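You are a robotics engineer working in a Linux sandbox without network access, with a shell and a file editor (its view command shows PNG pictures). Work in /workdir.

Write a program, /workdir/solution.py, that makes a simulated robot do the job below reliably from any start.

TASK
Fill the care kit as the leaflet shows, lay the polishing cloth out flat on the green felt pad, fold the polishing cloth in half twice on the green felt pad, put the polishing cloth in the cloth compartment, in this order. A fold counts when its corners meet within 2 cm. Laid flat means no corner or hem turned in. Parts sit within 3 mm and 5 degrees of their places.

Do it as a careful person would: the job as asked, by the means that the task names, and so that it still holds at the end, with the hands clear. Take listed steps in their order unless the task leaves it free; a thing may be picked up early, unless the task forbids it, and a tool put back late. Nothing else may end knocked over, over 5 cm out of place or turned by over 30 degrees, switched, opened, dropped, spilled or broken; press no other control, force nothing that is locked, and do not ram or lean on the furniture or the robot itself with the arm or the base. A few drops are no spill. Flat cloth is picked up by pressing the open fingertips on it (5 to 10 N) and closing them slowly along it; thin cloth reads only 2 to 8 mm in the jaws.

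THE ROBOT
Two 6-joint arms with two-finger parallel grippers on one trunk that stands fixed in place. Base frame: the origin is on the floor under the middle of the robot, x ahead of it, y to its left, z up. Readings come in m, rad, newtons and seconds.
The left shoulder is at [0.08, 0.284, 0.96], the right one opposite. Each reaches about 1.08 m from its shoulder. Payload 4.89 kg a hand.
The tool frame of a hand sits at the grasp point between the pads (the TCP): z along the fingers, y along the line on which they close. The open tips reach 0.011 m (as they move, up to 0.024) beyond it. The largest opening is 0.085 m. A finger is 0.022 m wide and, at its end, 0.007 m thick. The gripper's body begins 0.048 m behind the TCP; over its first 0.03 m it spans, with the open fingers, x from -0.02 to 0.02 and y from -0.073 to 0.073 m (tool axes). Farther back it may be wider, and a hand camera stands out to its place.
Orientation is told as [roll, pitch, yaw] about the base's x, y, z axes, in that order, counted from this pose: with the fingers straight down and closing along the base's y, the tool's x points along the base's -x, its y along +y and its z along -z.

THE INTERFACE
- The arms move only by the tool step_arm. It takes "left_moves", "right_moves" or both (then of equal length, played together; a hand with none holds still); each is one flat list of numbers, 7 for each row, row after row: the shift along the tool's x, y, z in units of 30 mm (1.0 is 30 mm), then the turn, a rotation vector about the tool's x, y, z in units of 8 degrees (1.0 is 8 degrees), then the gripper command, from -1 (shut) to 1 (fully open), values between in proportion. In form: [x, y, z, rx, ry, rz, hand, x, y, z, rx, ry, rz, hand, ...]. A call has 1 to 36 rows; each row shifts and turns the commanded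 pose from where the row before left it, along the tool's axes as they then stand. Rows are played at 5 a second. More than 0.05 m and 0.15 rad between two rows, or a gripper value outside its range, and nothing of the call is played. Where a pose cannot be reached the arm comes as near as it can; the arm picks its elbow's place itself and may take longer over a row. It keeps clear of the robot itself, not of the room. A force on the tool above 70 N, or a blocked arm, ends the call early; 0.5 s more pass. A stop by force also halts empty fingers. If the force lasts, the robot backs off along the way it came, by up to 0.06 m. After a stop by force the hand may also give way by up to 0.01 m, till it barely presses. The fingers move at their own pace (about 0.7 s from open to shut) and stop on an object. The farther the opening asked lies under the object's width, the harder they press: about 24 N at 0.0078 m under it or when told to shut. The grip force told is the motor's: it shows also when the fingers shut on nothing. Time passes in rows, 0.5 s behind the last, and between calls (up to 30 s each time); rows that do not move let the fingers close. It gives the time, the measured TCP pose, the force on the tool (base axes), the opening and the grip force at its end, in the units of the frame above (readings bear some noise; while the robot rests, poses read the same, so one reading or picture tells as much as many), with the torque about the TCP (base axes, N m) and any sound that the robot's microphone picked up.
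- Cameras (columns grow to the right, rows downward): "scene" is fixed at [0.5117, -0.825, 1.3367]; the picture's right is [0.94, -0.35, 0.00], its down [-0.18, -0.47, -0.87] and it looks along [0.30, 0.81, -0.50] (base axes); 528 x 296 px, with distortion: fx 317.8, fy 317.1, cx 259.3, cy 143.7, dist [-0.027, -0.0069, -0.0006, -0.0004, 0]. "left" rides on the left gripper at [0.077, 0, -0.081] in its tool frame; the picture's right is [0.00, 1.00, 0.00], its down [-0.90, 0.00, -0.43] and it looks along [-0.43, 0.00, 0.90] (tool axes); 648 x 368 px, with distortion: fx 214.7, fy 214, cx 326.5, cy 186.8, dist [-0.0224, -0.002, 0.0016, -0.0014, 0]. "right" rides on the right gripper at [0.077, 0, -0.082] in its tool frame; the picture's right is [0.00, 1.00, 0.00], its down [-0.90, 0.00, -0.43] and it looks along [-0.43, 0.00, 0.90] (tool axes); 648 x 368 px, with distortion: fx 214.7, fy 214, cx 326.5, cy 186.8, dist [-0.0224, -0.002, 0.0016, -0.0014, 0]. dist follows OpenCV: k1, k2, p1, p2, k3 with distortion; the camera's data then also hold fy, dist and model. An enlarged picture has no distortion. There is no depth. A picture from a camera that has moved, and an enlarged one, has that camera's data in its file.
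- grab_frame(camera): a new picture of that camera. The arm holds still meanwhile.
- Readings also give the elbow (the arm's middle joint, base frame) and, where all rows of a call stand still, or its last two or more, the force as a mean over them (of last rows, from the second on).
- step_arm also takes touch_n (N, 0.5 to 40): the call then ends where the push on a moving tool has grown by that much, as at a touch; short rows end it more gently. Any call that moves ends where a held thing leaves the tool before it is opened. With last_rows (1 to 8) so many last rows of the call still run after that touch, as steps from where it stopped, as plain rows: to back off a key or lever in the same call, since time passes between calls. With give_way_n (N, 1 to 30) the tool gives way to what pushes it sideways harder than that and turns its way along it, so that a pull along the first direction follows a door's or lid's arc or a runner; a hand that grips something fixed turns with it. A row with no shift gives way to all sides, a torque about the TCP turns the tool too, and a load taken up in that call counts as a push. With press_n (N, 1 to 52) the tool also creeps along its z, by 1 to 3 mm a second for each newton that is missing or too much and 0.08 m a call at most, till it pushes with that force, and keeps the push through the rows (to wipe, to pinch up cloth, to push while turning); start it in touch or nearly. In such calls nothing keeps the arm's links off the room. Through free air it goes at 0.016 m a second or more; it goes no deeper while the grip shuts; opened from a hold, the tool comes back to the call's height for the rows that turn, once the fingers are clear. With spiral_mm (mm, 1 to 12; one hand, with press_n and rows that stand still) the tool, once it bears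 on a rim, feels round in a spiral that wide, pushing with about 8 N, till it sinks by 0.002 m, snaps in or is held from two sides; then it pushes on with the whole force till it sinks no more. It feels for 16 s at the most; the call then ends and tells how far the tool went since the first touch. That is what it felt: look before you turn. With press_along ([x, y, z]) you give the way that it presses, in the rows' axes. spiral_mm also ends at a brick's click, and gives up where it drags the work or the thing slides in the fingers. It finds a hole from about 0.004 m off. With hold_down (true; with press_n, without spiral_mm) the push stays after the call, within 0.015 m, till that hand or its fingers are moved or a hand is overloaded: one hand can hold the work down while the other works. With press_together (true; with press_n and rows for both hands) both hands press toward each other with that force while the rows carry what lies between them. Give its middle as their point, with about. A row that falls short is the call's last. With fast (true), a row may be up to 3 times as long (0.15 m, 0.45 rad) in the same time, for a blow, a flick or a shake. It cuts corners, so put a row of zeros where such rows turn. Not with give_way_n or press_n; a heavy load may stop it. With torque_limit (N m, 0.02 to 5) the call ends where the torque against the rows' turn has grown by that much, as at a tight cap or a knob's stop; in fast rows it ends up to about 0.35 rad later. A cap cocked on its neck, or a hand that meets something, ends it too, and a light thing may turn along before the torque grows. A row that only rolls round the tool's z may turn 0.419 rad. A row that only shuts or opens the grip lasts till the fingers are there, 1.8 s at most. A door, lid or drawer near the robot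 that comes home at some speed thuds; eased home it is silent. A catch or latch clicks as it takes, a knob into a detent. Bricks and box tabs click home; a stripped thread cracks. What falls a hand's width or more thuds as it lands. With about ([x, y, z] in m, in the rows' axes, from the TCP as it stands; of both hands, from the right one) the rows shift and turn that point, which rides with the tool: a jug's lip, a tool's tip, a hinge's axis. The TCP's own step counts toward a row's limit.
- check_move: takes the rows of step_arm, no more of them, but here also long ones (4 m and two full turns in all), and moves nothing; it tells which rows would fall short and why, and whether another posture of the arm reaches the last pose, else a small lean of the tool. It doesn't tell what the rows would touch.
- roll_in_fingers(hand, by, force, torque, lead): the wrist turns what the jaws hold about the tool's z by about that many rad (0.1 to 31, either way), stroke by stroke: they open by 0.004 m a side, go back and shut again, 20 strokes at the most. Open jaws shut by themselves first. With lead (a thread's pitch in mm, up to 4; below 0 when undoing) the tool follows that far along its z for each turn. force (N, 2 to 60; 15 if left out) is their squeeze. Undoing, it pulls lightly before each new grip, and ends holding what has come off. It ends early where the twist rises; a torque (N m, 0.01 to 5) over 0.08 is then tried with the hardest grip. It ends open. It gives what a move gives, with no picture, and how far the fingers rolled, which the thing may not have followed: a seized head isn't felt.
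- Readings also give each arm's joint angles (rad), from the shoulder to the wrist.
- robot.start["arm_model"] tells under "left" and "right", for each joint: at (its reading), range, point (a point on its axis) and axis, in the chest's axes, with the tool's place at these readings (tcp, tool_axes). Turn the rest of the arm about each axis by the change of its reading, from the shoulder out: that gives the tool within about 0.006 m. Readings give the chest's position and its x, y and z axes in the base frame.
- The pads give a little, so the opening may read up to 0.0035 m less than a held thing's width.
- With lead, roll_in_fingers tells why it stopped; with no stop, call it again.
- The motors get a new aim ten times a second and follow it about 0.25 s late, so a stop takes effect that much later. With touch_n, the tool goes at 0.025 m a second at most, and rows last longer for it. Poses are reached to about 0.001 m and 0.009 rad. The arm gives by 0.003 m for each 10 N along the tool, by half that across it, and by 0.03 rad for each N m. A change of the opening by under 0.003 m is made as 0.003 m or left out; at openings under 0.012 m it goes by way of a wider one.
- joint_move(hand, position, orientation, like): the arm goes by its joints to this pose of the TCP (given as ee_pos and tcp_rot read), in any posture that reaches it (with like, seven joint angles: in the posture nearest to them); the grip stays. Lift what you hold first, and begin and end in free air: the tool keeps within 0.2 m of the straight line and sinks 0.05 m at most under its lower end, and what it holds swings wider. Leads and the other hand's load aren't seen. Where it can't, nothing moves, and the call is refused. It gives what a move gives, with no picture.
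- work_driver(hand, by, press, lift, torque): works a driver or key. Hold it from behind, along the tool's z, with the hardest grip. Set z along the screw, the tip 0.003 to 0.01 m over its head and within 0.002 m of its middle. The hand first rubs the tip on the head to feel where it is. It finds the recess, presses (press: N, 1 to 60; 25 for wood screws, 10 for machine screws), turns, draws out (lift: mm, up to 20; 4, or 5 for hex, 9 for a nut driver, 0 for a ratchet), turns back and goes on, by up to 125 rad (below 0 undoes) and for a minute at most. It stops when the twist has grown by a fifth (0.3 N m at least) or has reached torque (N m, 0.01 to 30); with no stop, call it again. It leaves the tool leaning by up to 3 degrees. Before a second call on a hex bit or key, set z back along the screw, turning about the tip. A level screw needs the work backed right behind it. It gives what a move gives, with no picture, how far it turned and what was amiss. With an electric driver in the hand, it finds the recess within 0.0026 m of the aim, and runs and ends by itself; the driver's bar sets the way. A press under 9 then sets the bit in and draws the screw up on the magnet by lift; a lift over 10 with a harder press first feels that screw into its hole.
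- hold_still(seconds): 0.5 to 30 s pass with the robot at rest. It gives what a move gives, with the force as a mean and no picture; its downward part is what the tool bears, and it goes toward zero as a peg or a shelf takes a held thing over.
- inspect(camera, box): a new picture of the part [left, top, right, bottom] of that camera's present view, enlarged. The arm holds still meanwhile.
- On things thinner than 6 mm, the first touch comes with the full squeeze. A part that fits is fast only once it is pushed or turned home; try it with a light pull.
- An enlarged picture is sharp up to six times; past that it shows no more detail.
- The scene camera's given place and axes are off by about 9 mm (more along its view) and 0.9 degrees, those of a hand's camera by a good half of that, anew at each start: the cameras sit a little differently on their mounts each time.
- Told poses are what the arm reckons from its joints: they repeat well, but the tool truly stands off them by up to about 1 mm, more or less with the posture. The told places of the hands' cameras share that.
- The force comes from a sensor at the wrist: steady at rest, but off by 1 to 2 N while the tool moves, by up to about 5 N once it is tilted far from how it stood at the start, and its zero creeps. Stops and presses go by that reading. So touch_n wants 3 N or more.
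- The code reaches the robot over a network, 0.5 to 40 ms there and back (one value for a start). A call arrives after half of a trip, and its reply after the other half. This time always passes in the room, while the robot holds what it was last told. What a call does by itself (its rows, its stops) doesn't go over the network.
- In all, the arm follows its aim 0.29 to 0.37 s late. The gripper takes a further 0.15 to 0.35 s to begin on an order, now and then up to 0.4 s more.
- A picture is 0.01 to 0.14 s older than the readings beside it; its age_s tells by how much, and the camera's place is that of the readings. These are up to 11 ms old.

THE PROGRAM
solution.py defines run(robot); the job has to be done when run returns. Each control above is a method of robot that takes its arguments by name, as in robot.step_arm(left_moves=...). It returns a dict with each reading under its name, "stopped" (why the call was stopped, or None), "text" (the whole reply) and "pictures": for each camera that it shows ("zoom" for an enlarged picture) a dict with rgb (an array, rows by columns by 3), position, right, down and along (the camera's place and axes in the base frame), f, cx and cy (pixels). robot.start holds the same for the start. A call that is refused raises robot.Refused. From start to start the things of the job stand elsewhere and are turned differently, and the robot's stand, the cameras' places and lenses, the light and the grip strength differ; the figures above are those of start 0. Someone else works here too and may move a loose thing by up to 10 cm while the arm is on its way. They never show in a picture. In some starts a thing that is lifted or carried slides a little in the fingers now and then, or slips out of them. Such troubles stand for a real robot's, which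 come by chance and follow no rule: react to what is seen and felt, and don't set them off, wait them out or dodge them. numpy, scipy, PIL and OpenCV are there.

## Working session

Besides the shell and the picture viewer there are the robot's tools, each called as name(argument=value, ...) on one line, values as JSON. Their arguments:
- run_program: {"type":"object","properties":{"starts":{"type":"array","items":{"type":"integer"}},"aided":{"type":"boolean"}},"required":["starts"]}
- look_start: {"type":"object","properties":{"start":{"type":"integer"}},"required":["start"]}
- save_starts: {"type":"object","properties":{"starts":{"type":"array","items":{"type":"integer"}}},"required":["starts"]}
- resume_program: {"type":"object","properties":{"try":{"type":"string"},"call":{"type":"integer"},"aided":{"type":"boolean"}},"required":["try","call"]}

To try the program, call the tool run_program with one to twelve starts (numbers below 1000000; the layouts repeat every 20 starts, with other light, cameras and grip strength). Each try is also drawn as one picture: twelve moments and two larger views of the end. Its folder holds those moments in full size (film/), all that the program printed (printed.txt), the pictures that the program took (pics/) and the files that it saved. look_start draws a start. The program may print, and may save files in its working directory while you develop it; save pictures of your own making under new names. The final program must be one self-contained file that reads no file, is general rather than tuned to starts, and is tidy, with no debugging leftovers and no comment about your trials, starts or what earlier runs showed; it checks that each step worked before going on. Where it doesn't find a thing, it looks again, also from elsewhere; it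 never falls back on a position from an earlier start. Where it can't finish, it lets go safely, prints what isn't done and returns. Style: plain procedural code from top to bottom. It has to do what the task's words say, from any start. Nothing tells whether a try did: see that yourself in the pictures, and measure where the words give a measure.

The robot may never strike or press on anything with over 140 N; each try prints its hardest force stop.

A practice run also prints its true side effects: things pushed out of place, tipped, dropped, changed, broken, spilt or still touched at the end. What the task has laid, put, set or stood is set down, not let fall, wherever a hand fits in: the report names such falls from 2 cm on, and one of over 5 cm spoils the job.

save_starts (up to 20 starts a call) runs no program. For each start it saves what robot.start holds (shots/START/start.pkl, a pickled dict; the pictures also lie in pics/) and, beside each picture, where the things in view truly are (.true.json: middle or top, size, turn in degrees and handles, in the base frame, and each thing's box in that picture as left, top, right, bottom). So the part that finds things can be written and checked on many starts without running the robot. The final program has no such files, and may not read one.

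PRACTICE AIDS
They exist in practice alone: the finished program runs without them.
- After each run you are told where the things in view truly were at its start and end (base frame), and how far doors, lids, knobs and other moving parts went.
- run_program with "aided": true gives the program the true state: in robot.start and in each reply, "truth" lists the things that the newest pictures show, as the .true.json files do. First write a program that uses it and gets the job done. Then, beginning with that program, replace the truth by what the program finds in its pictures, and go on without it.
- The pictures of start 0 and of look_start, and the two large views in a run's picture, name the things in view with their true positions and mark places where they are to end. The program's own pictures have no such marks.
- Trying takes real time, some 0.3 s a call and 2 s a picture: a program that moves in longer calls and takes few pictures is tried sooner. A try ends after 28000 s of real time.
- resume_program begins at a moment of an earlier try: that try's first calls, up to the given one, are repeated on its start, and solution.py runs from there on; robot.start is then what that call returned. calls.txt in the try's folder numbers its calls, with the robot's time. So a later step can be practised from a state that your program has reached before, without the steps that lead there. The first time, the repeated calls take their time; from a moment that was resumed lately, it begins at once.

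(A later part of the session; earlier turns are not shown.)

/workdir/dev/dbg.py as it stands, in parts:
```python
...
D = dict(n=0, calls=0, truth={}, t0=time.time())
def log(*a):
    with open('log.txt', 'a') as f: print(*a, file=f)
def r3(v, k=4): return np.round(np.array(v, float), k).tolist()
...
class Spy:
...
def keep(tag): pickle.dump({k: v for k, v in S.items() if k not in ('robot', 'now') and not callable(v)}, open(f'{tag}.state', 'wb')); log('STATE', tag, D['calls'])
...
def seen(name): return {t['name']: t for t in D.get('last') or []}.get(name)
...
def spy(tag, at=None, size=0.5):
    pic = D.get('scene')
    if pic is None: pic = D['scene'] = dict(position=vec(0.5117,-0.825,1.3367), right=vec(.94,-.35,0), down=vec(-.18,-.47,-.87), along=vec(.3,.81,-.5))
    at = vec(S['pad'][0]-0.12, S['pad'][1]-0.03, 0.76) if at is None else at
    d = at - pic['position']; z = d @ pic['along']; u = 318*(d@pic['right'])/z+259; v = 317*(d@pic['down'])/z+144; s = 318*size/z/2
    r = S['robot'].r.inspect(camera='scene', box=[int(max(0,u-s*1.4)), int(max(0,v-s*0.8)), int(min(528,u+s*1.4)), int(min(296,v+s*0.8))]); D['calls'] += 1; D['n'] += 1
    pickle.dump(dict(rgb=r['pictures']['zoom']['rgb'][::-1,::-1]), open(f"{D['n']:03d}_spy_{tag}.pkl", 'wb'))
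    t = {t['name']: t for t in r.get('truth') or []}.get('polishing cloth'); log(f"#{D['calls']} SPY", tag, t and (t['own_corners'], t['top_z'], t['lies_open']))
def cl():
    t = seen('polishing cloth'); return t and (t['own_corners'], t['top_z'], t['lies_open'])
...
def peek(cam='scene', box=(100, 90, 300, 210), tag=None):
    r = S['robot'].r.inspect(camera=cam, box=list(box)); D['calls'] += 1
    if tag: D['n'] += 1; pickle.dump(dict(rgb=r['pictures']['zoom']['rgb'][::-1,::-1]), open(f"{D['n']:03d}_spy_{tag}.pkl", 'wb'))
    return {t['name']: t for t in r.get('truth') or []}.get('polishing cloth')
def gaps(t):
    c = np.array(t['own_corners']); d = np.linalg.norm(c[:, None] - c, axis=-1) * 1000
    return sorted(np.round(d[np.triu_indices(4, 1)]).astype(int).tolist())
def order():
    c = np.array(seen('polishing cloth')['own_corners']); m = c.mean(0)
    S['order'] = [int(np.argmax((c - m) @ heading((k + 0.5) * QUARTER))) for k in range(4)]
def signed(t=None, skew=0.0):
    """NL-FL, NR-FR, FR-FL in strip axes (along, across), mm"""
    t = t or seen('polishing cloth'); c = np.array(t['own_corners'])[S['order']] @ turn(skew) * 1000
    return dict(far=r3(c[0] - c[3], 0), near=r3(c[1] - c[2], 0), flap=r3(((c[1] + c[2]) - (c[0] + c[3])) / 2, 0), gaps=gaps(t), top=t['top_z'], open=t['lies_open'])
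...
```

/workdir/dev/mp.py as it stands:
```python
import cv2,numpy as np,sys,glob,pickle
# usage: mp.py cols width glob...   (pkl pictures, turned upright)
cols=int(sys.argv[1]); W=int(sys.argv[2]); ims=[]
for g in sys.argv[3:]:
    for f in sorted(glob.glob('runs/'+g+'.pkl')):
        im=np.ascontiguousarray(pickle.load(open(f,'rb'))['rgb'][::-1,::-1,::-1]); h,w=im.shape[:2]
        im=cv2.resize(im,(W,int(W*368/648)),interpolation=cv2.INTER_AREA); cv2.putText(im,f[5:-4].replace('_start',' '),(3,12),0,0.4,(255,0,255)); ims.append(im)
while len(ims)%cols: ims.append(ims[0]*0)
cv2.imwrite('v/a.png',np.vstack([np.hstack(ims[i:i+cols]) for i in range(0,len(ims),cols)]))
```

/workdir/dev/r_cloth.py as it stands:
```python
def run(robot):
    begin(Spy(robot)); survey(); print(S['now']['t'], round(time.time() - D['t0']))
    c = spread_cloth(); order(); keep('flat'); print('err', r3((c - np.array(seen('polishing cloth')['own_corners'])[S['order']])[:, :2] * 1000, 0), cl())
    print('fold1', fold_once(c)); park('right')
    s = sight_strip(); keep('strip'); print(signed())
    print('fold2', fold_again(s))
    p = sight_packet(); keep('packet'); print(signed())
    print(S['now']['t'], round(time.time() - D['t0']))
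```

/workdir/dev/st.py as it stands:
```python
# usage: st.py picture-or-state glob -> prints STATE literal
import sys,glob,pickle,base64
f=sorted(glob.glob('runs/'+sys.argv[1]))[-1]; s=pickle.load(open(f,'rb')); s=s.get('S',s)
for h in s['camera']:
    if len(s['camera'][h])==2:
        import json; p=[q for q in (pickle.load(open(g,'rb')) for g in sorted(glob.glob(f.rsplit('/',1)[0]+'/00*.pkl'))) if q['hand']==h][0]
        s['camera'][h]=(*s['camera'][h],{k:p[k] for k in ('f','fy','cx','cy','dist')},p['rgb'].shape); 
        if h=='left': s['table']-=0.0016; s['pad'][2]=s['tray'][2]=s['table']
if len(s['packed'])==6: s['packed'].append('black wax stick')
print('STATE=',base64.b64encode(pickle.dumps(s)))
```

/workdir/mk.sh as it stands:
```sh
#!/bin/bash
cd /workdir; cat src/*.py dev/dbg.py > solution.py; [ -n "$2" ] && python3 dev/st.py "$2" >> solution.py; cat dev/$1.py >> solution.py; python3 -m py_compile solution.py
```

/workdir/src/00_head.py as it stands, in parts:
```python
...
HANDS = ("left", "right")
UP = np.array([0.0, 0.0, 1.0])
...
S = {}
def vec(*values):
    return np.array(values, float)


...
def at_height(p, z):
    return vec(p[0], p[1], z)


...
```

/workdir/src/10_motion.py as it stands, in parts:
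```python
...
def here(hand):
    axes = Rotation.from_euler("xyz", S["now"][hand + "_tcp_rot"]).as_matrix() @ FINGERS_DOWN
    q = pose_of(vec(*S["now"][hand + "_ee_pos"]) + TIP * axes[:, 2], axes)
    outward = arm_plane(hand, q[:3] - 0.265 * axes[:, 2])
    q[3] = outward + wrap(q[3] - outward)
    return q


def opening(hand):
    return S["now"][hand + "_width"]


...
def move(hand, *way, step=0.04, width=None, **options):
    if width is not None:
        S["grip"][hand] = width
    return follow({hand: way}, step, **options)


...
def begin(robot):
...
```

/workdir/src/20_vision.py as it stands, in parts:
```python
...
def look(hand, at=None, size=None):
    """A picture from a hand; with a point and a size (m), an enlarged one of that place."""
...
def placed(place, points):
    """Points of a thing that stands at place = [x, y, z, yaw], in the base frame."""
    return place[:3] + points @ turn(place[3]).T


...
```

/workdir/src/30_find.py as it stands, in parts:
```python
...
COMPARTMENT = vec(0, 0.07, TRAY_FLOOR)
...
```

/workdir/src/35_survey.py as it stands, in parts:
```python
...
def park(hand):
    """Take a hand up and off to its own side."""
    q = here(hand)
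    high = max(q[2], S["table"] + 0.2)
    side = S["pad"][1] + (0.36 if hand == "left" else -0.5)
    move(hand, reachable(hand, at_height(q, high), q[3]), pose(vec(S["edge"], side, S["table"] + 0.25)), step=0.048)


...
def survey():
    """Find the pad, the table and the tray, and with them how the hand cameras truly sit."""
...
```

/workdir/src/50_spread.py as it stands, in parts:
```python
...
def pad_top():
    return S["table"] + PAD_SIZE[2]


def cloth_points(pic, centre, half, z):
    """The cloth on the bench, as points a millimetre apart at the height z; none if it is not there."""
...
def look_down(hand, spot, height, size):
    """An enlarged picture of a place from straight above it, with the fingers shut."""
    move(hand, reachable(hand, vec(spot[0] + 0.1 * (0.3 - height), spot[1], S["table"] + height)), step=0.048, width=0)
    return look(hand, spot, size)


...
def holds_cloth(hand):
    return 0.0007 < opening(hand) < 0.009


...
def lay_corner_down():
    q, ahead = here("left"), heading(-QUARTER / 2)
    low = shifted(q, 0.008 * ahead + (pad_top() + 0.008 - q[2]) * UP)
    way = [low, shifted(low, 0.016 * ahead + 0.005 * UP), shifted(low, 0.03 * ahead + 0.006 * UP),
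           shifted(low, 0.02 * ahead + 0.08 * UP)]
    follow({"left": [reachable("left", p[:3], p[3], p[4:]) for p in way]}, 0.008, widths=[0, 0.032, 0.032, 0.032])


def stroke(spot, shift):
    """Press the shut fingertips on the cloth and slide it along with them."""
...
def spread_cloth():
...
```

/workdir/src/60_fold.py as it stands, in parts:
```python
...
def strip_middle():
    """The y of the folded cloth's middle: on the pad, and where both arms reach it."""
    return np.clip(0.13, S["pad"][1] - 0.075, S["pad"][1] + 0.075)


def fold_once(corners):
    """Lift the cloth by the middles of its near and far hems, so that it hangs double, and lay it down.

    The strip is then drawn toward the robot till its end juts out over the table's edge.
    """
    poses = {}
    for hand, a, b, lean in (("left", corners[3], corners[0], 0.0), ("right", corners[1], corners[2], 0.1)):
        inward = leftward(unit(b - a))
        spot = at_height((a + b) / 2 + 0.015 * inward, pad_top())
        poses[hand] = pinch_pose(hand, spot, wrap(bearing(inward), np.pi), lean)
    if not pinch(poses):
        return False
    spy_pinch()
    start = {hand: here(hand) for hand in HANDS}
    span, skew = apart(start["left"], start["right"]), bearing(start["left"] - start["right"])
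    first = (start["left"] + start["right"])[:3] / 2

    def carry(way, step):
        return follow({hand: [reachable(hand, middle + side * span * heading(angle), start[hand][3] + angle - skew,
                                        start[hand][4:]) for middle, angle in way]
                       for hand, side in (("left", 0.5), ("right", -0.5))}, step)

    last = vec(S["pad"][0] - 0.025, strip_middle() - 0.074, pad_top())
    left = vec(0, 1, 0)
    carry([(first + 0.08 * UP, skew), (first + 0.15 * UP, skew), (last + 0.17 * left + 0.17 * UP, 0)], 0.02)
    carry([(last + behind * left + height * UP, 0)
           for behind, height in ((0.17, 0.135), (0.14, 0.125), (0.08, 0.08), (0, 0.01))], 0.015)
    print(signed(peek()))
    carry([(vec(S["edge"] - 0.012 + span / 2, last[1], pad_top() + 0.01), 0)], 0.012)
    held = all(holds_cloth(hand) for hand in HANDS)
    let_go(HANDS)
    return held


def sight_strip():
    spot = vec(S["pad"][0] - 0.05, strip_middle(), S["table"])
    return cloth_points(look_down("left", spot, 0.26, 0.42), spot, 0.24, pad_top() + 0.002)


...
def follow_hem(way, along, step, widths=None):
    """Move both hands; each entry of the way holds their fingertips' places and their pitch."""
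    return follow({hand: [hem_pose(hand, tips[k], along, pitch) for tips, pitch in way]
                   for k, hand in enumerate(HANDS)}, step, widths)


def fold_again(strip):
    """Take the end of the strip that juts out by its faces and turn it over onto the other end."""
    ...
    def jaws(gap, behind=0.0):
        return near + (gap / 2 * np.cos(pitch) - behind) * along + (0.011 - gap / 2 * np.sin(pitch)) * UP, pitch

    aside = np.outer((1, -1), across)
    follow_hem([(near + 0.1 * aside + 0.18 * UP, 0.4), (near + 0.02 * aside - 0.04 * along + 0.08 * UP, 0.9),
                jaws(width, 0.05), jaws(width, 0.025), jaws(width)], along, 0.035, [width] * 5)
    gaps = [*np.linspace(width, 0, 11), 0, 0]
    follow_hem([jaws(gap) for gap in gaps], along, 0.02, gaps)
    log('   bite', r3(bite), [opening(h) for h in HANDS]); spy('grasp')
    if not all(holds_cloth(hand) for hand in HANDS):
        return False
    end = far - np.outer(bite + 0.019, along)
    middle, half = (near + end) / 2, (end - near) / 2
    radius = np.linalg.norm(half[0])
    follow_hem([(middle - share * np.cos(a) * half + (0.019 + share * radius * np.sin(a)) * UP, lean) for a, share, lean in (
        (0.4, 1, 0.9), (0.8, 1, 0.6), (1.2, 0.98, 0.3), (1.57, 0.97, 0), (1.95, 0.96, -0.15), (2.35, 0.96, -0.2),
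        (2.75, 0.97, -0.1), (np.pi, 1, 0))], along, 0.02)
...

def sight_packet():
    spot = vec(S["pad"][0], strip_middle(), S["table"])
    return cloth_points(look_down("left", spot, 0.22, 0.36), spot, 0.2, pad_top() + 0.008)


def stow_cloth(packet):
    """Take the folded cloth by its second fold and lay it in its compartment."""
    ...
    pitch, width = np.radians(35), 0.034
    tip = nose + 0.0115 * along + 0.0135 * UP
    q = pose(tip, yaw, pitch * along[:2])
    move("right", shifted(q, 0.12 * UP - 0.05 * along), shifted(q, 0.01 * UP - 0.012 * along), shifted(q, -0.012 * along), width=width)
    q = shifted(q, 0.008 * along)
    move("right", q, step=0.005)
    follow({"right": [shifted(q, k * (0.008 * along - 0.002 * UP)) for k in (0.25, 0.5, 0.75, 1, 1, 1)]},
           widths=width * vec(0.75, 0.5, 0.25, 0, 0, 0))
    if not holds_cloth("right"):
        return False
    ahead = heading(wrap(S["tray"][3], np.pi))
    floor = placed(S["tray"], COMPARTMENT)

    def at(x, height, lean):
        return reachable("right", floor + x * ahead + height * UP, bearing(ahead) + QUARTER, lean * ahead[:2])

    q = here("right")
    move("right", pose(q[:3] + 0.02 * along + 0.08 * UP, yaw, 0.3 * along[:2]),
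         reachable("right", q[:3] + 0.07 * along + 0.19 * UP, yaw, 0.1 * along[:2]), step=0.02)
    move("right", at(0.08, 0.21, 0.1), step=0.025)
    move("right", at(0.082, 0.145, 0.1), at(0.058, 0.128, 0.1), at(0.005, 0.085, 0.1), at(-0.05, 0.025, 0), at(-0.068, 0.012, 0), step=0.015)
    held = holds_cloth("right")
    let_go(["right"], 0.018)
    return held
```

```bash
cd /workdir && python3 - <<'E'
import re
s=open('src/60_fold.py').read()
s=s.replace('''    last = vec(S["pad"][0] - 0.025, strip_middle() - 0.074, pad_top())
''','''    last = vec(S["edge"] - 0.012 + span / 2, strip_middle() - 0.074, pad_top())
''')
s=s.replace('''    print(signed(peek()))
    carry([(vec(S["edge"] - 0.012 + span / 2, last[1], pad_top() + 0.01), 0)], 0.012)
''','')
s=s.replace('''    """Lift the cloth by the middles of its near and far hems, so that it hangs double, and lay it down.

    The strip is then drawn toward the robot till its end juts out over the table's edge.
    """''','''    """Lift the cloth by the middles of its near and far hems, so that it hangs double, and lay it down.

    The near end of the strip is left jutting out a little over the table's edge, to be taken by its faces.
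    """''')
s=s.replace('''spot = at_height((a + b) / 2 + 0.015 * inward, pad_top())''','''spot = at_height((a + b) / 2 + 0.015 * inward + (0, -0.0015, 0), pad_top())''')
old=s[s.index("    log('   bite'"):s.index("def sight_packet")]
new='''    print('   grasp', r3(bite), [opening(h) for h in HANDS], r3(near, 3), r3(far, 3), raw())
    if not all(holds_cloth(hand) for hand in HANDS):
        return False

    def arch(end, stations):
        middle, half = (near + end) / 2, (end - near) / 2
        follow_hem([(middle - share * np.cos(a) * half + (0.019 + share * np.linalg.norm(half[0]) * np.sin(a)) * UP, lean)
                    for a, share, lean in stations], along, 0.02)

    arch(far - np.outer(bite + 0.036, along), ((0.4, 1, 0.9), (0.8, 1, 0.6), (1.2, 0.98, 0.3), (1.57, 0.97, 0), (1.95, 0.96, -0.15)))
    base = cloth_points(look("left", far.mean(0), 0.2), far.mean(0), 0.12, pad_top() + 0.002)
    for k in range(2):
        far[k] += along * ((base[np.abs((base - far[k]) @ across) < 0.01] - far[k]) @ along).max(initial=-0.02)
    print('   mid', r3(far, 3), raw(seen('polishing cloth')))
    end = far - np.outer(bite + 0.026, along)
    arch(end, ((2.35, 0.96, -0.2), (2.75, 0.97, -0.1), (np.pi, 1, 0)))
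    held = all(holds_cloth(hand) for hand in HANDS)
    look("left", far.mean(0) - 0.07 * along, 0.26); print('   end', r3(end, 3), raw(seen('polishing cloth')))
    end += 0.016 * UP
    follow_hem([(end + 0.012 * along + 0.003 * UP, 0), (end + 0.03 * along, 0), (end + 0.03 * along + 0.03 * UP, 0)], along, 0.005, [0.03] * 3)
    follow_hem([(end + 0.04 * aside + 0.12 * UP, 0)], along, 0.04)
    return held


'''
s=s.replace(old,new)
s=s.replace('''    if not holds_cloth("right"):
        return False
    ahead''','''    print('   nose', opening("right"), signed(peek()))
    if not holds_cloth("right"):
        return False
    ahead''')
s=s.replace('''    move("right", at(0.08, 0.21, 0.1), step=0.025)
    move("right", at(0.082, 0.145, 0.1), at(0.058, 0.128, 0.1), at(0.005, 0.085, 0.1), at(-0.05, 0.025, 0), at(-0.068, 0.012, 0), step=0.015)
''','''    print('   hang', opening("right"), signed(peek())); spy('hang', here("right")[:3] - 0.07 * UP, 0.25)
    move("right", at(0.08, 0.21, 0.1), step=0.025)
    move("right", at(0.082, 0.145, 0.1), at(0.058, 0.128, 0.1), at(0.005, 0.085, 0.2), at(-0.045, 0.025, 0.3), at(-0.06, 0.012, 0.3), step=0.015)
''')
open('src/60_fold.py','w').write(s)
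s=open('src/50_spread.py').read()
s=s.replace('''0.008, widths=[0, 0.032, 0.032, 0.032])
''','''0.008, widths=[0, 0.032, 0.032, 0.032])
    stroke(q[:3] - 0.014 * ahead, 0.015 * ahead)
''')
open('src/50_spread.py','w').write(s)
open('dev/dbg.py','a').write('''def raw(t=None):
    t = t or peek(); return t and np.round(np.array(t['own_corners'])[S['order']] * 1000).astype(int).tolist()
''')
open('dev/r_cloth.py','w').write('''def run(robot):
    begin(Spy(robot)); survey()
    c = spread_cloth(); order(); keep('flat'); print('err', r3((c - np.array(seen('polishing cloth')['own_corners'])[S['order']])[:, :2] * 1000, 0), cl()[1:], gaps(seen('polishing cloth')))
    print('fold1', fold_once(c)); park('right')
    s = sight_strip(); keep('strip'); print(signed(), raw(seen('polishing cloth')))
    print('fold2', fold_again(s)); park('right')
    p = sight_packet(); keep('packet'); print(signed(), raw(seen('polishing cloth'))); park('left')
    print('stow', stow_cloth(p)); look_down('right', placed(S['tray'], COMPARTMENT), 0.2, 0.3); print(signed(), r3(placed(S['tray'], COMPARTMENT)), raw(seen('polishing cloth')))
    print(S['now']['t'], round(time.time() - D['t0']))
''')
E
./mk.sh r_cloth
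```

```text
(no output)
```

run_program(starts=[41,42,43,49], aided=true)

```text
start 41: the program ran to its end; ended at 168 s after 72 calls; force stops 0; side effects: polishing cloth is still touched; picture: runs/047_start41/film.png
truly, at the start (base frame, m): cork block middle [0.743, -0.076, 0.755], turned -88.0 degrees; wax tin middle [0.747, -0.001, 0.756], turned 93.0 degrees; wax brush middle [0.668, -0.162, 0.77], turned -174.0 degrees; oil bottle middle [0.734, -0.317, 0.786], turned 154.0 degrees; yellow wax stick middle [0.839, -0.391, 0.771], turned 150.0 degrees; red wax stick middle [0.675, -0.275, 0.771], turned -86.0 degrees; black wax stick middle [0.673, -0.094, 0.771], turned -63.0 degrees; polishing cloth middle [0.89, 0.503, 0.758], its own corners [[0.814, 0.563, 0.756], [0.79, 0.495, 0.749], [0.984, 0.458, 0.741], [0.955, 0.592, 0.741]], 27% lying open; green felt pad top [0.845, 0.215, 0.743], turned -90.0 degrees; cloth compartment top [0.912, -0.1, 0.746], turned -90.0 degrees
truly, at the end (base frame, m): cork block middle [0.743, -0.076, 0.755], turned -88.0 degrees; wax tin middle [0.747, -0.001, 0.756], turned 93.0 degrees; wax brush middle [0.668, -0.162, 0.77], turned -174.0 degrees; oil bottle middle [0.734, -0.317, 0.786], turned 154.0 degrees; yellow wax stick middle [0.839, -0.391, 0.771], turned 150.0 degrees; red wax stick middle [0.675, -0.275, 0.771], turned -86.0 degrees; black wax stick middle [0.673, -0.094, 0.771], turned -63.0 degrees; polishing cloth middle [0.672, 0.561, 0.866], its own corners [[0.622, 0.575, 0.74], [0.641, 0.557, 0.741], [0.633, 0.574, 0.993], [0.629, 0.574, 1.002]], 10% lying open; green felt pad top [0.845, 0.215, 0.743], turned -90.0 degrees; cloth compartment top [0.912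, -0.1, 0.746], turned -90.0 degrees; care kit tray middle [0.912, -0.17, 0.757], turned -90.0 degrees; leaflet middle [1.179, -0.189, 0.873], turned -91.0 degrees
err [[-2.0, 1.0], [0.0, -2.0], [2.0, 1.0], [0.0, 3.0]] (0.753, 0.95) [285, 285, 288, 296, 401, 415]
   pinch left top 128 bottom 127 w 0.002
   pinch right top 134 bottom 133 w 0.002
fold1 True
{'far': [-3.0, 15.0, 1.0], 'near': [-1.0, 3.0, -2.0], 'flap': [-278.0, 8.0, -30.0], 'gaps': [4, 15, 278, 279, 281, 282], 'top': 0.763, 'open': 0.47} [[901, 195, 745], [624, 197, 713], [625, 194, 715], [904, 180, 744]]
   grasp [0.0286, 0.0252] [0.0023, 0.0106] [[0.635, 0.18, 0.742], [0.633, 0.079, 0.742]] [[0.9, 0.173, 0.742], [0.901, 0.072, 0.742]] [[892, 199, 747], [626, 196, 758], [633, 192, 754], [898, 185, 744]]
fold2 False
{'far': [-3.0, 14.0, 2.0], 'near': [-4.0, 0.0, 8.0], 'flap': [-40.0, -41.0, 222.0], 'gaps': [9, 14, 225, 225, 234, 234], 'top': 0.985, 'open': 0.12} [[878, 186, 746], [838, 138, 971], [842, 138, 963], [881, 172, 744]]
   nose 0.0 {'far': [-19.0, 18.0, -1.0], 'near': [-4.0, 0.0, 9.0], 'flap': [-0.0, 8.0, 257.0], 'gaps': [10, 26, 253, 253, 262, 262], 'top': 1.015, 'open': 0.1}
stow False
{'far': [-19.0, 18.0, -1.0], 'near': [-4.0, 0.0, 9.0], 'flap': [-0.0, 8.0, 257.0], 'gaps': [10, 26, 253, 253, 262, 262], 'top': 1.015, 'open': 0.1} [0.9111, -0.0992, 0.7454] [[622, 575, 740], [629, 574, 1002], [633, 574, 993], [641, 557, 741]]
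167.7 563

start 42: the program ran to its end; ended at 188 s after 86 calls; force stops 0; side effects: none; picture: runs/047_start42/film.png
truly, at the start (base frame, m): cork block middle [0.752, -0.131, 0.755], turned -90.0 degrees; wax tin middle [0.757, -0.05, 0.756], turned -58.0 degrees; wax brush middle [0.75, -0.31, 0.77], turned 153.0 degrees; oil bottle middle [0.671, -0.068, 0.786], turned -131.0 degrees; yellow wax stick middle [0.691, -0.425, 0.771], turned 44.0 degrees; red wax stick middle [0.731, -0.386, 0.771], turned -48.0 degrees; black wax stick middle [0.677, -0.156, 0.771], turned 173.0 degrees; polishing cloth middle [0.911, 0.526, 0.759], its own corners [[0.82, 0.546, 0.746], [0.835, 0.468, 0.756], [0.999, 0.542, 0.741], [0.944, 0.636, 0.741]], 26% lying open; green felt pad top [0.845, 0.165, 0.743], turned -90.0 degrees; cloth compartment top [0.912, -0.15, 0.746], turned -90.0 degrees
truly, at the end (base frame, m): cork block middle [0.752, -0.131, 0.755], turned -90.0 degrees; wax tin middle [0.757, -0.05, 0.756], turned -58.0 degrees; wax brush middle [0.75, -0.31, 0.77], turned 153.0 degrees; oil bottle middle [0.671, -0.068, 0.786], turned -131.0 degrees; yellow wax stick middle [0.691, -0.425, 0.771], turned 44.0 degrees; red wax stick middle [0.731, -0.386, 0.771], turned -48.0 degrees; black wax stick middle [0.677, -0.156, 0.771], turned 173.0 degrees; polishing cloth middle [0.902, -0.149, 0.754], its own corners [[0.975, -0.08, 0.747], [0.956, -0.091, 0.746], [0.946, -0.067, 0.757], [0.964, -0.079, 0.761]], 25% lying open; green felt pad top [0.845, 0.165, 0.743], turned -90.0 degrees; cloth compartment top [0.912, -0.15, 0.746], turned -90.0 degrees; care kit tray middle [0.912, -0.22, 0.757], turned -90.0 degrees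; leaflet middle [1.19, -0.171, 0.873], turned -100.0 degrees
err [[-2.0, -1.0], [2.0, -0.0], [3.0, 2.0], [3.0, 1.0]] (0.755, 0.97) [285, 287, 291, 294, 405, 413]
   pinch left top 130 bottom 123 w 0.0048
   pinch right top 133 bottom 133 w 0.0048
fold1 True
{'far': [-3.0, 3.0, 0.0], 'near': [-13.0, -4.0, 4.0], 'flap': [-276.0, 0.0, -31.0], 'gaps': [4, 14, 270, 273, 283, 285], 'top': 0.754, 'open': 0.48} [[901, 184, 744], [620, 181, 715], [633, 185, 711], [904, 181, 744]]
   grasp [0.0294, 0.0246] [0.0029, 0.0024] [[0.635, 0.165, 0.742], [0.633, 0.064, 0.742]] [[0.899, 0.163, 0.742], [0.902, 0.062, 0.742]] [[893, 184, 744], [623, 181, 759], [636, 185, 752], [899, 180, 744]]
   mid [[0.895, 0.163, 0.742], [0.895, 0.062, 0.742]] [[891, 184, 744], [772, 180, 861], [770, 184, 849], [896, 180, 744]]
   end [[0.84, 0.163, 0.742], [0.845, 0.062, 0.742]] [[891, 184, 745], [839, 179, 774], [839, 183, 761], [896, 180, 744]]
fold2 True
{'far': [-5.0, 4.0, 0.0], 'near': [22.0, -3.0, -2.0], 'flap': [-20.0, -0.0, 16.0], 'gaps': [6, 17, 19, 22, 33, 37], 'top': 0.766, 'open': 0.26} [[891, 184, 744], [885, 180, 759], [863, 183, 761], [896, 180, 744]]
   nose 0.0036 {'far': [-4.0, 4.0, 0.0], 'near': [23.0, -3.0, -1.0], 'flap': [-20.0, -0.0, 16.0], 'gaps': [6, 17, 18, 23, 33, 37], 'top': 0.768, 'open': 0.24}
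   hang 0.0032 {'far': [2.0, 10.0, 9.0], 'near': [-6.0, -11.0, -21.0], 'flap': [17.0, 16.0, 23.0], 'gaps': [14, 16, 24, 28, 39, 51], 'top': 0.962, 'open': 0.1}
stow True
{'far': [19.0, 11.0, 1.0], 'near': [18.0, -12.0, 4.0], 'flap': [-10.0, 12.0, 12.0], 'gaps': [18, 21, 22, 22, 28, 33], 'top': 0.785, 'open': 0.25} [0.9127, -0.1503, 0.745] [[975, -80, 747], [964, -79, 761], [946, -67, 757], [956, -91, 746]]
188.4 674

start 43: the program ran to its end; ended at 184 s after 85 calls; force stops 0; side effects: none; picture: runs/047_start43/film.png
truly, at the start (base frame, m): cork block middle [0.653, -0.134, 0.755], turned -90.0 degrees; wax tin middle [0.653, -0.056, 0.756], turned 169.0 degrees; wax brush middle [0.694, -0.377, 0.77], turned 8.0 degrees; oil bottle middle [0.668, -0.221, 0.786], turned -110.0 degrees; yellow wax stick middle [0.636, -0.363, 0.771], turned -131.0 degrees; red wax stick middle [0.735, -0.537, 0.771], turned -172.0 degrees; black wax stick middle [0.673, -0.459, 0.771], turned -133.0 degrees; polishing cloth middle [0.787, 0.511, 0.757], its own corners [[0.694, 0.546, 0.741], [0.695, 0.467, 0.749], [0.872, 0.515, 0.741], [0.86, 0.607, 0.743]], 28% lying open; green felt pad top [0.795, 0.165, 0.743], turned -90.0 degrees; cloth compartment top [0.862, -0.15, 0.746], turned -90.0 degrees; care kit tray middle [0.862, -0.22, 0.757], turned -90.0 degrees
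truly, at the end (base frame, m): cork block middle [0.653, -0.134, 0.755], turned -90.0 degrees; wax tin middle [0.653, -0.056, 0.756], turned 169.0 degrees; wax brush middle [0.694, -0.377, 0.77], turned 8.0 degrees; red wax stick middle [0.735, -0.537, 0.771], turned -172.0 degrees; polishing cloth middle [0.857, -0.151, 0.749], its own corners [[0.935, -0.087, 0.747], [0.888, -0.128, 0.746], [0.911, -0.079, 0.758], [0.934, -0.091, 0.751]], 26% lying open; green felt pad top [0.795, 0.165, 0.743], turned -90.0 degrees; cloth compartment top [0.862, -0.15, 0.746], turned -90.0 degrees; care kit tray middle [0.862, -0.22, 0.757], turned -90.0 degrees; leaflet middle [1.102, -0.262, 0.873], turned -83.0 degrees
err [[-4.0, -0.0], [-1.0, -2.0], [2.0, 1.0], [1.0, 1.0]] (0.754, 0.95) [284, 287, 287, 294, 400, 414]
   pinch left top 130 bottom 127 w 0.0021
   pinch right top 133 bottom 133 w 0.0021
fold1 True
{'far': [-1.0, 5.0, 0.0], 'near': [-17.0, 2.0, 8.0], 'flap': [-278.0, 0.0, -30.0], 'gaps': [5, 19, 271, 272, 287, 288], 'top': 0.757, 'open': 0.48} [[850, 185, 744], [564, 184, 718], [581, 182, 710], [851, 180, 744]]
   grasp [0.031, 0.029] [0.0028, 0.0024] [[0.584, 0.168, 0.742], [0.582, 0.066, 0.742]] [[0.846, 0.163, 0.742], [0.846, 0.061, 0.742]] [[836, 183, 745], [557, 176, 767], [581, 180, 755], [843, 178, 744]]
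   mid [[0.837, 0.163, 0.742], [0.836, 0.061, 0.742]] [[833, 184, 745], [720, 173, 880], [716, 178, 853], [839, 179, 744]]
   end [[0.781, 0.164, 0.742], [0.781, 0.062, 0.742]] [[833, 184, 746], [780, 170, 794], [780, 176, 766], [839, 179, 744]]
fold2 True
{'far': [-6.0, 5.0, 1.0], 'near': [57.0, -2.0, 5.0], 'flap': [-22.0, -4.0, 6.0], 'gaps': [8, 10, 14, 48, 54, 57], 'top': 0.764, 'open': 0.25} [[833, 184, 745], [842, 176, 753], [785, 178, 748], [839, 179, 744]]
   nose 0.0032 {'far': [-4.0, 4.0, 0.0], 'near': [61.0, -3.0, 4.0], 'flap': [-22.0, -4.0, 6.0], 'gaps': [6, 11, 15, 51, 55, 61], 'top': 0.769, 'open': 0.24}
   hang 0.0028 {'far': [5.0, 12.0, 3.0], 'near': [-19.0, -15.0, -28.0], 'flap': [24.0, 14.0, 18.0], 'gaps': [12, 13, 21, 37, 46, 56], 'top': 0.962, 'open': 0.1}
stow True
{'far': [47.0, 41.0, 1.0], 'near': [23.0, -12.0, -7.0], 'flap': [11.0, 22.0, 8.0], 'gaps': [6, 27, 28, 55, 59, 62], 'top': 0.773, 'open': 0.26} [0.8618, -0.1501, 0.7451] [[935, -87, 747], [934, -91, 751], [911, -79, 758], [888, -128, 746]]
184.4 658

start 49: the program ran to its end; ended at 184 s after 85 calls; force stops 0; side effects: none; picture: runs/047_start49/film.png
truly, at the start (base frame, m): cork block middle [0.683, -0.308, 0.755], turned -81.0 degrees; wax tin middle [0.653, -0.19, 0.756], turned -100.0 degrees; wax brush middle [0.663, -0.402, 0.77], turned 107.0 degrees; oil bottle middle [0.723, -0.177, 0.786], turned -174.0 degrees; yellow wax stick middle [0.704, -0.62, 0.771], turned 46.0 degrees; red wax stick middle [0.72, -0.23, 0.771], turned -95.0 degrees; black wax stick middle [0.698, -0.546, 0.771], turned -170.0 degrees; polishing cloth middle [0.758, 0.36, 0.756], its own corners [[0.654, 0.396, 0.743], [0.664, 0.324, 0.751], [0.854, 0.337,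 0.741], [0.802, 0.465, 0.741]], 30% lying open; green felt pad top [0.795, 0.065, 0.743], turned -90.0 degrees; cloth compartment top [0.862, -0.25, 0.746], turned -90.0 degrees
truly, at the end (base frame, m): cork block middle [0.683, -0.308, 0.755], turned -81.0 degrees; wax tin middle [0.653, -0.19, 0.756], turned -100.0 degrees; wax brush middle [0.663, -0.402, 0.77], turned 107.0 degrees; oil bottle middle [0.723, -0.177, 0.786], turned -174.0 degrees; yellow wax stick middle [0.704, -0.62, 0.771], turned 46.0 degrees; red wax stick middle [0.72, -0.23, 0.771], turned -95.0 degrees; black wax stick middle [0.698, -0.546, 0.771], turned -170.0 degrees; polishing cloth middle [0.852, -0.25, 0.75], its own corners [[0.929, -0.183, 0.749], [0.92, -0.181, 0.747], [0.902, -0.177, 0.761], [0.919, -0.189, 0.764]], 26% lying open; green felt pad top [0.795, 0.065, 0.743], turned -90.0 degrees; cloth compartment top [0.862, -0.25, 0.746], turned -90.0 degrees; care kit tray middle [0.862, -0.32, 0.757], turned -90.0 degrees; leaflet middle [1.152, -0.283, 0.873], turned -90.0 degrees
err [[1.0, 1.0], [2.0, -1.0], [5.0, 2.0], [3.0, 3.0]] (0.754, 0.95) [281, 286, 289, 294, 399, 414]
   pinch left top 129 bottom 127 w 0.0021
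   pinch right top 132 bottom 132 w 0.0021
fold1 True
{'far': [-5.0, 4.0, 4.0], 'near': [-7.0, -3.0, 3.0], 'flap': [-273.0, -0.0, -34.0], 'gaps': [8, 8, 270, 274, 276, 281], 'top': 0.758, 'open': 0.47} [[848, 186, 748], [574, 182, 713], [581, 185, 710], [853, 182, 744]]
   grasp [0.0322, 0.0267] [0.0028, 0.0028] [[0.587, 0.166, 0.742], [0.585, 0.065, 0.742]] [[0.847, 0.166, 0.742], [0.851, 0.065, 0.742]] [[841, 186, 749], [574, 181, 758], [581, 184, 755], [847, 184, 744]]
   mid [[0.845, 0.166, 0.742], [0.843, 0.065, 0.742]] [[838, 186, 749], [718, 182, 860], [717, 184, 853], [844, 183, 744]]
   end [[0.787, 0.165, 0.742], [0.791, 0.064, 0.742]] [[838, 186, 749], [787, 182, 773], [787, 185, 766], [844, 183, 744]]
fold2 True
{'far': [-5.0, 2.0, 1.0], 'near': [46.0, -1.0, 14.0], 'flap': [-32.0, -2.0, 10.0], 'gaps': [5, 18, 21, 48, 52, 57], 'top': 0.771, 'open': 0.26} [[839, 186, 745], [833, 182, 762], [787, 183, 748], [844, 184, 744]]
   nose 0.0028 {'far': [-3.0, 2.0, 1.0], 'near': [51.0, -2.0, 13.0], 'flap': [-32.0, -2.0, 10.0], 'gaps': [4, 17, 19, 53, 56, 59], 'top': 0.771, 'open': 0.24}
   hang 0.0024 {'far': [15.0, 10.0, 3.0], 'near': [7.0, -7.0, -22.0], 'flap': [21.0, 6.0, 20.0], 'gaps': [18, 19, 24, 31, 34, 43], 'top': 0.961, 'open': 0.09}
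stow True
{'far': [9.0, -2.0, 2.0], 'near': [17.0, -12.0, 3.0], 'flap': [-14.0, -1.0, 14.0], 'gaps': [9, 19, 19, 21, 23, 30], 'top': 0.775, 'open': 0.26} [0.8622, -0.2504, 0.7451] [[929, -183, 749], [919, -189, 764], [902, -177, 761], [920, -181, 747]]
183.8 675
```

```bash
cd /workdir && ls runs/047_start43 runs/047_start41; python3 dev/mp.py 4 480 'runs/047_start4[139]/*look_down.pkl' 'runs/047_start4[39]/*fold_again.pkl' ; tail -25 runs/047_start41/log.txt | cut -c1-250
```

```text
runs/047_start41:
001_survey.pkl
002_sight_tray.pkl
003_survey.pkl
004_survey.pkl
005_survey.pkl
006_survey.pkl
007_survey.pkl
008_survey.pkl
009_sight_cloth.pkl
010_look_down.pkl
011_wing_spans.pkl
012_look_down.pkl
013_look_down.pkl
014_look_down.pkl
015_look_down.pkl
016_look_down.pkl
calls.txt
film
film.png
flat.state
log.txt
packet.state
pics
printed.txt
solution.py
strip.state
survey.state

runs/047_start43:
001_survey.pkl
002_sight_tray.pkl
003_survey.pkl
004_survey.pkl
005_survey.pkl
006_survey.pkl
007_survey.pkl
008_survey.pkl
009_sight_cloth.pkl
010_look_down.pkl
011_wing_spans.pkl
012_look_down.pkl
013_look_down.pkl
014_look_down.pkl
015_fold_again.pkl
016_fold_again.pkl
017_look_down.pkl
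018_spy_hang.pkl
019_look_down.pkl
calls.txt
film
film.png
flat.state
log.txt
packet.state
pics
printed.txt
solution.py
strip.state
survey.state
#55 t=132.4 let_go/set_grip r q=[0.6327, 0.0676, 0.7524, 0.0508, 0.105, 0.0024] F=[-0.4, 0.5, -0.7] w=0.03  
#56 t=133.9 fold_once/let_go l q=[0.8848, 0.066, 0.8475, 0.0321, 0.1503, -0.0071] F=[0.1, -0.2, -0.3] w=0.03  
#56 t=133.9 fold_once/let_go r q=[0.6318, 0.0669, 0.8467, 0.0508, 0.105, 0.0024] F=[-0.3, -0.3, -0.6] w=0.03  
#57 t=136.6 park r q=[0.6437, -0.2852, 0.9896, 0.0, -0.003, -0.002] F=[-0.4, 0.8, -0.4] w=0.03  
#58 t=138.0 sight_strip/look_down l q=[0.7981, 0.1404, 0.9988, 0.005, 0.002, -0.005] F=[0.2, 0.3, -0.7] w=0.0  
#59 PIC 014_look_down left
   cloth ([[0.901, 0.195, 0.745], [0.904, 0.18, 0.744], [0.625, 0.194, 0.715], [0.624, 0.197, 0.713]], 0.763, 0.47) [4, 15, 278, 279, 281, 282]
STATE strip 59
   corners [[0.899, 0.195], [0.646, 0.202], [0.646, 0.053], [0.901, 0.052]] blunt 0.011 area 0.444
#60 t=144.0 fold_again/follow_hem l q=[0.6496, 0.1799, 0.7253, -1.651, 1.0886, -0.1481] F=[0.2, -2.3, 3.2] w=0.064  
#60 t=144.0 fold_again/follow_hem r q=[0.6482, 0.0799, 0.7265, 1.8003, 1.035, 0.4749] F=[-0.5, -0.4, -0.2] w=0.064  
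#61 t=147.3 fold_again/follow_hem l q=[0.6351, 0.1801, 0.7536, -1.6462, 1.0952, -0.1347] F=[0.6, -2.0, 3.0] w=0.0023  
#61 t=147.3 fold_again/follow_hem r q=[0.633, 0.0795, 0.7531, 1.807, 1.0354, 0.4751] F=[0.6, -1.1, -0.5] w=0.0106  
#63 t=149.7 park r q=[0.6327, 0.0789, 0.9093, 1.7998, 0.1702, 0.0758] F=[-0.4, 0.4, -0.4] w=0.0 stopped in row 8 (right hand): the held thing left the tool; the commanded pose is now the 
#64 t=154.4 sight_packet/look_down l q=[0.8517, 0.1392, 0.9595, -0.003, -0.002, -0.002] F=[0.0, 0.0, -0.3] w=0.0023  
#65 PIC 015_look_down left
   cloth ([[0.878, 0.186, 0.746], [0.881, 0.172, 0.744], [0.842, 0.138, 0.963], [0.838, 0.138, 0.971]], 0.985, 0.12) [9, 14, 225, 225, 234, 234]
STATE packet 65
#66 t=157.7 park l q=[0.6429, 0.5751, 0.99, 0.003, -0.003, 0.002] F=[0.6, -0.1, -0.1] w=0.0023  
   corners [[0.958, 0.153], [0.823, 0.186], [0.84, 0.043], [1.014, 0.008]] blunt 0.025 area 0.247
#67 t=160.2 stow_cloth r q=[0.833, 0.0862, 0.7557, 1.6896, 0.605, 0.0701] F=[-0.5, -1.0, 1.1] w=0.034  
#68 t=161.9 stow_cloth r q=[0.8526, 0.0894, 0.756, 1.6896, 0.605, 0.0701] F=[-0.3, -1.2, -0.3] w=0.034  
#69 t=163.8 stow_cloth r q=[0.8606, 0.09, 0.7532, 1.6894, 0.6094, 0.0747] F=[-0.1, -1.4, 0.0] w=0.0  
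#71 t=167.7 look_down r q=[0.9209, -0.0988, 0.9393, -0.0007, 0.1491, 0.0575] F=[-0.7, 0.1, -1.5] w=0.0  
#72 PIC 016_look_down rightTraceback (most recent call last):
  File "/workdir/dev/mp.py", line 9, in <module>
    cv2.imwrite('v/a.png',np.vstack([np.hstack(ims[i:i+cols]) for i in range(0,len(ims),cols)]))
                          ~~~~~~~~~^^^^^^^^^^^^^^^^^^^^^^^^^^^^^^^^^^^^^^^^^^^^^^^^^^^^^^^^^^^^
    return _nx.concatenate(arrs, 0, dtype=dtype, casting=casting)
           ~~~~~~~~~~~~~~~^^^^^^^^^^^^^^^^^^^^^^^^^^^^^^^^^^^^^^^
ValueError: need at least one array to concatenate
```

View /workdir/v/a.png

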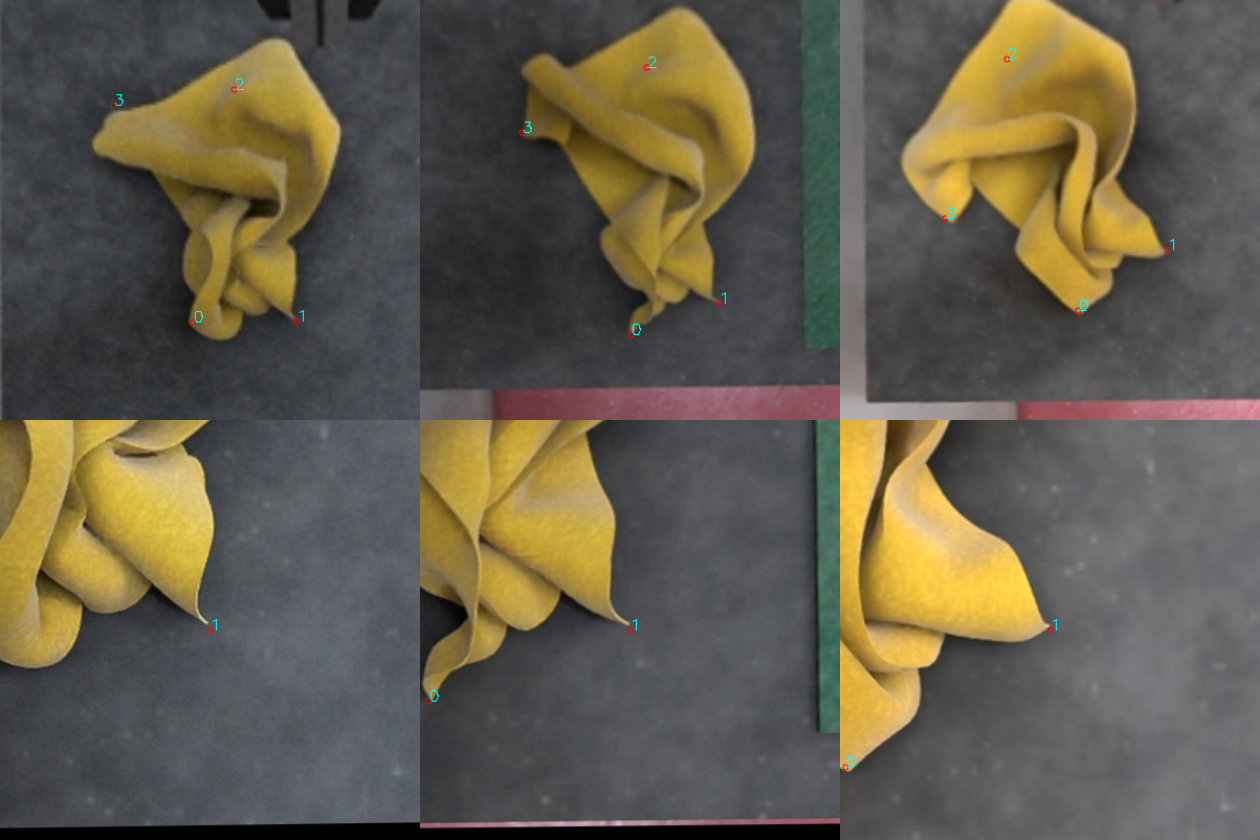

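```bash
cd /workdir && cat dev/mp.py; python3 dev/mp.py 4 400 '047_start41/01[34]*.pkl' '047_start42/01[47]*.pkl' '047_start43/01[2-9]*.pkl' '047_start49/01[3679]*.pkl'
```

```text
import cv2,numpy as np,sys,glob,pickle
# usage: mp.py cols width glob...   (pkl pictures, turned upright)
cols=int(sys.argv[1]); W=int(sys.argv[2]); ims=[]
for g in sys.argv[3:]:
    for f in sorted(glob.glob('runs/'+g+'.pkl')):
        im=np.ascontiguousarray(pickle.load(open(f,'rb'))['rgb'][::-1,::-1,::-1]); h,w=im.shape[:2]
        im=cv2.resize(im,(W,int(W*368/648)),interpolation=cv2.INTER_AREA); cv2.putText(im,f[5:-4].replace('_start',' '),(3,12),0,0.4,(255,0,255)); ims.append(im)
while len(ims)%cols: ims.append(ims[0]*0)
cv2.imwrite('v/a.png',np.vstack([np.hstack(ims[i:i+cols]) for i in range(0,len(ims),cols)]))Traceback (most recent call last):
  File "/workdir/dev/mp.py", line 9, in <module>
    cv2.imwrite('v/a.png',np.vstack([np.hstack(ims[i:i+cols]) for i in range(0,len(ims),cols)]))
                          ~~~~~~~~~^^^^^^^^^^^^^^^^^^^^^^^^^^^^^^^^^^^^^^^^^^^^^^^^^^^^^^^^^^^^
    return _nx.concatenate(arrs, 0, dtype=dtype, casting=casting)
           ~~~~~~~~~~~~~~~^^^^^^^^^^^^^^^^^^^^^^^^^^^^^^^^^^^^^^^
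ValueError: need at least one array to concatenate
```

View /workdir/v/a.png

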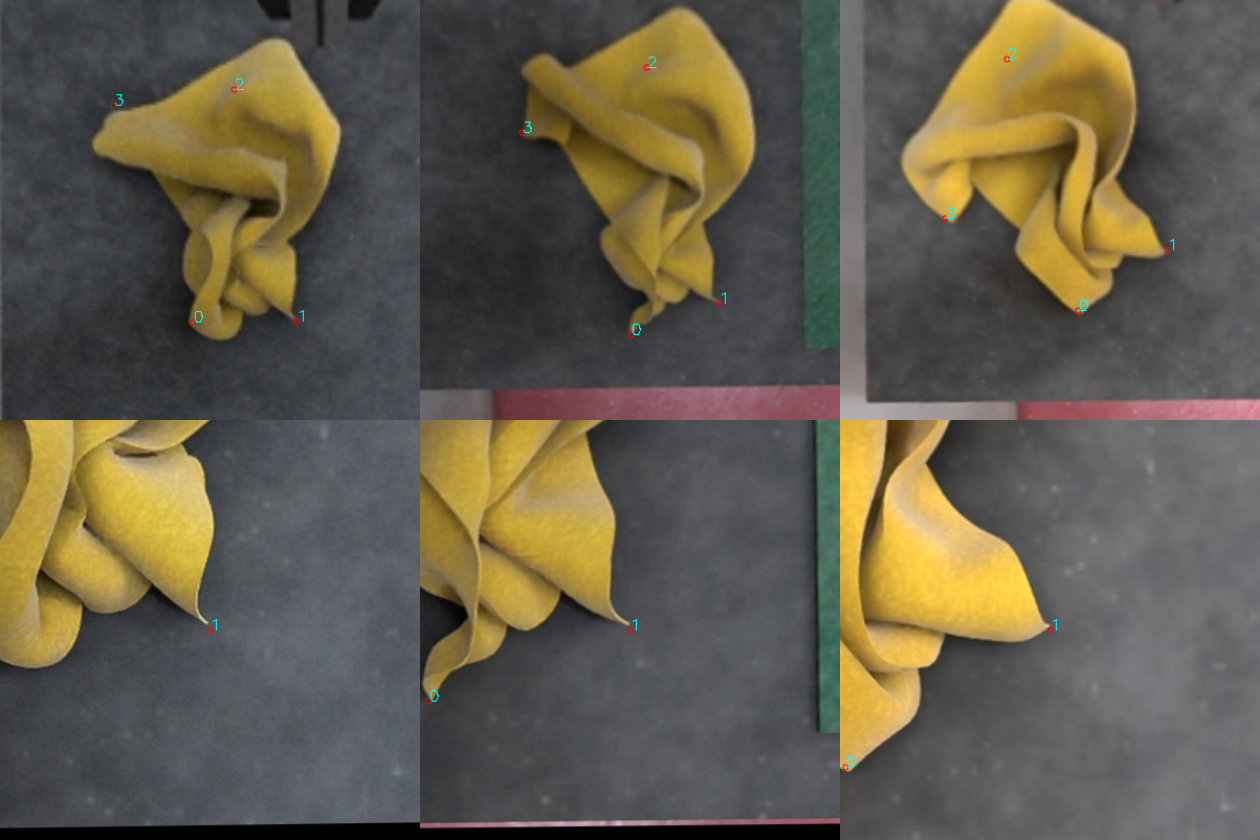

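```bash
cd /workdir && python3 dev/mp.py 4 400 '047_start41/01[34]*' '047_start42/01[47]*' '047_start43/01[2-9]*' '047_start49/01[3679]*'
```

```text
(no output)
```

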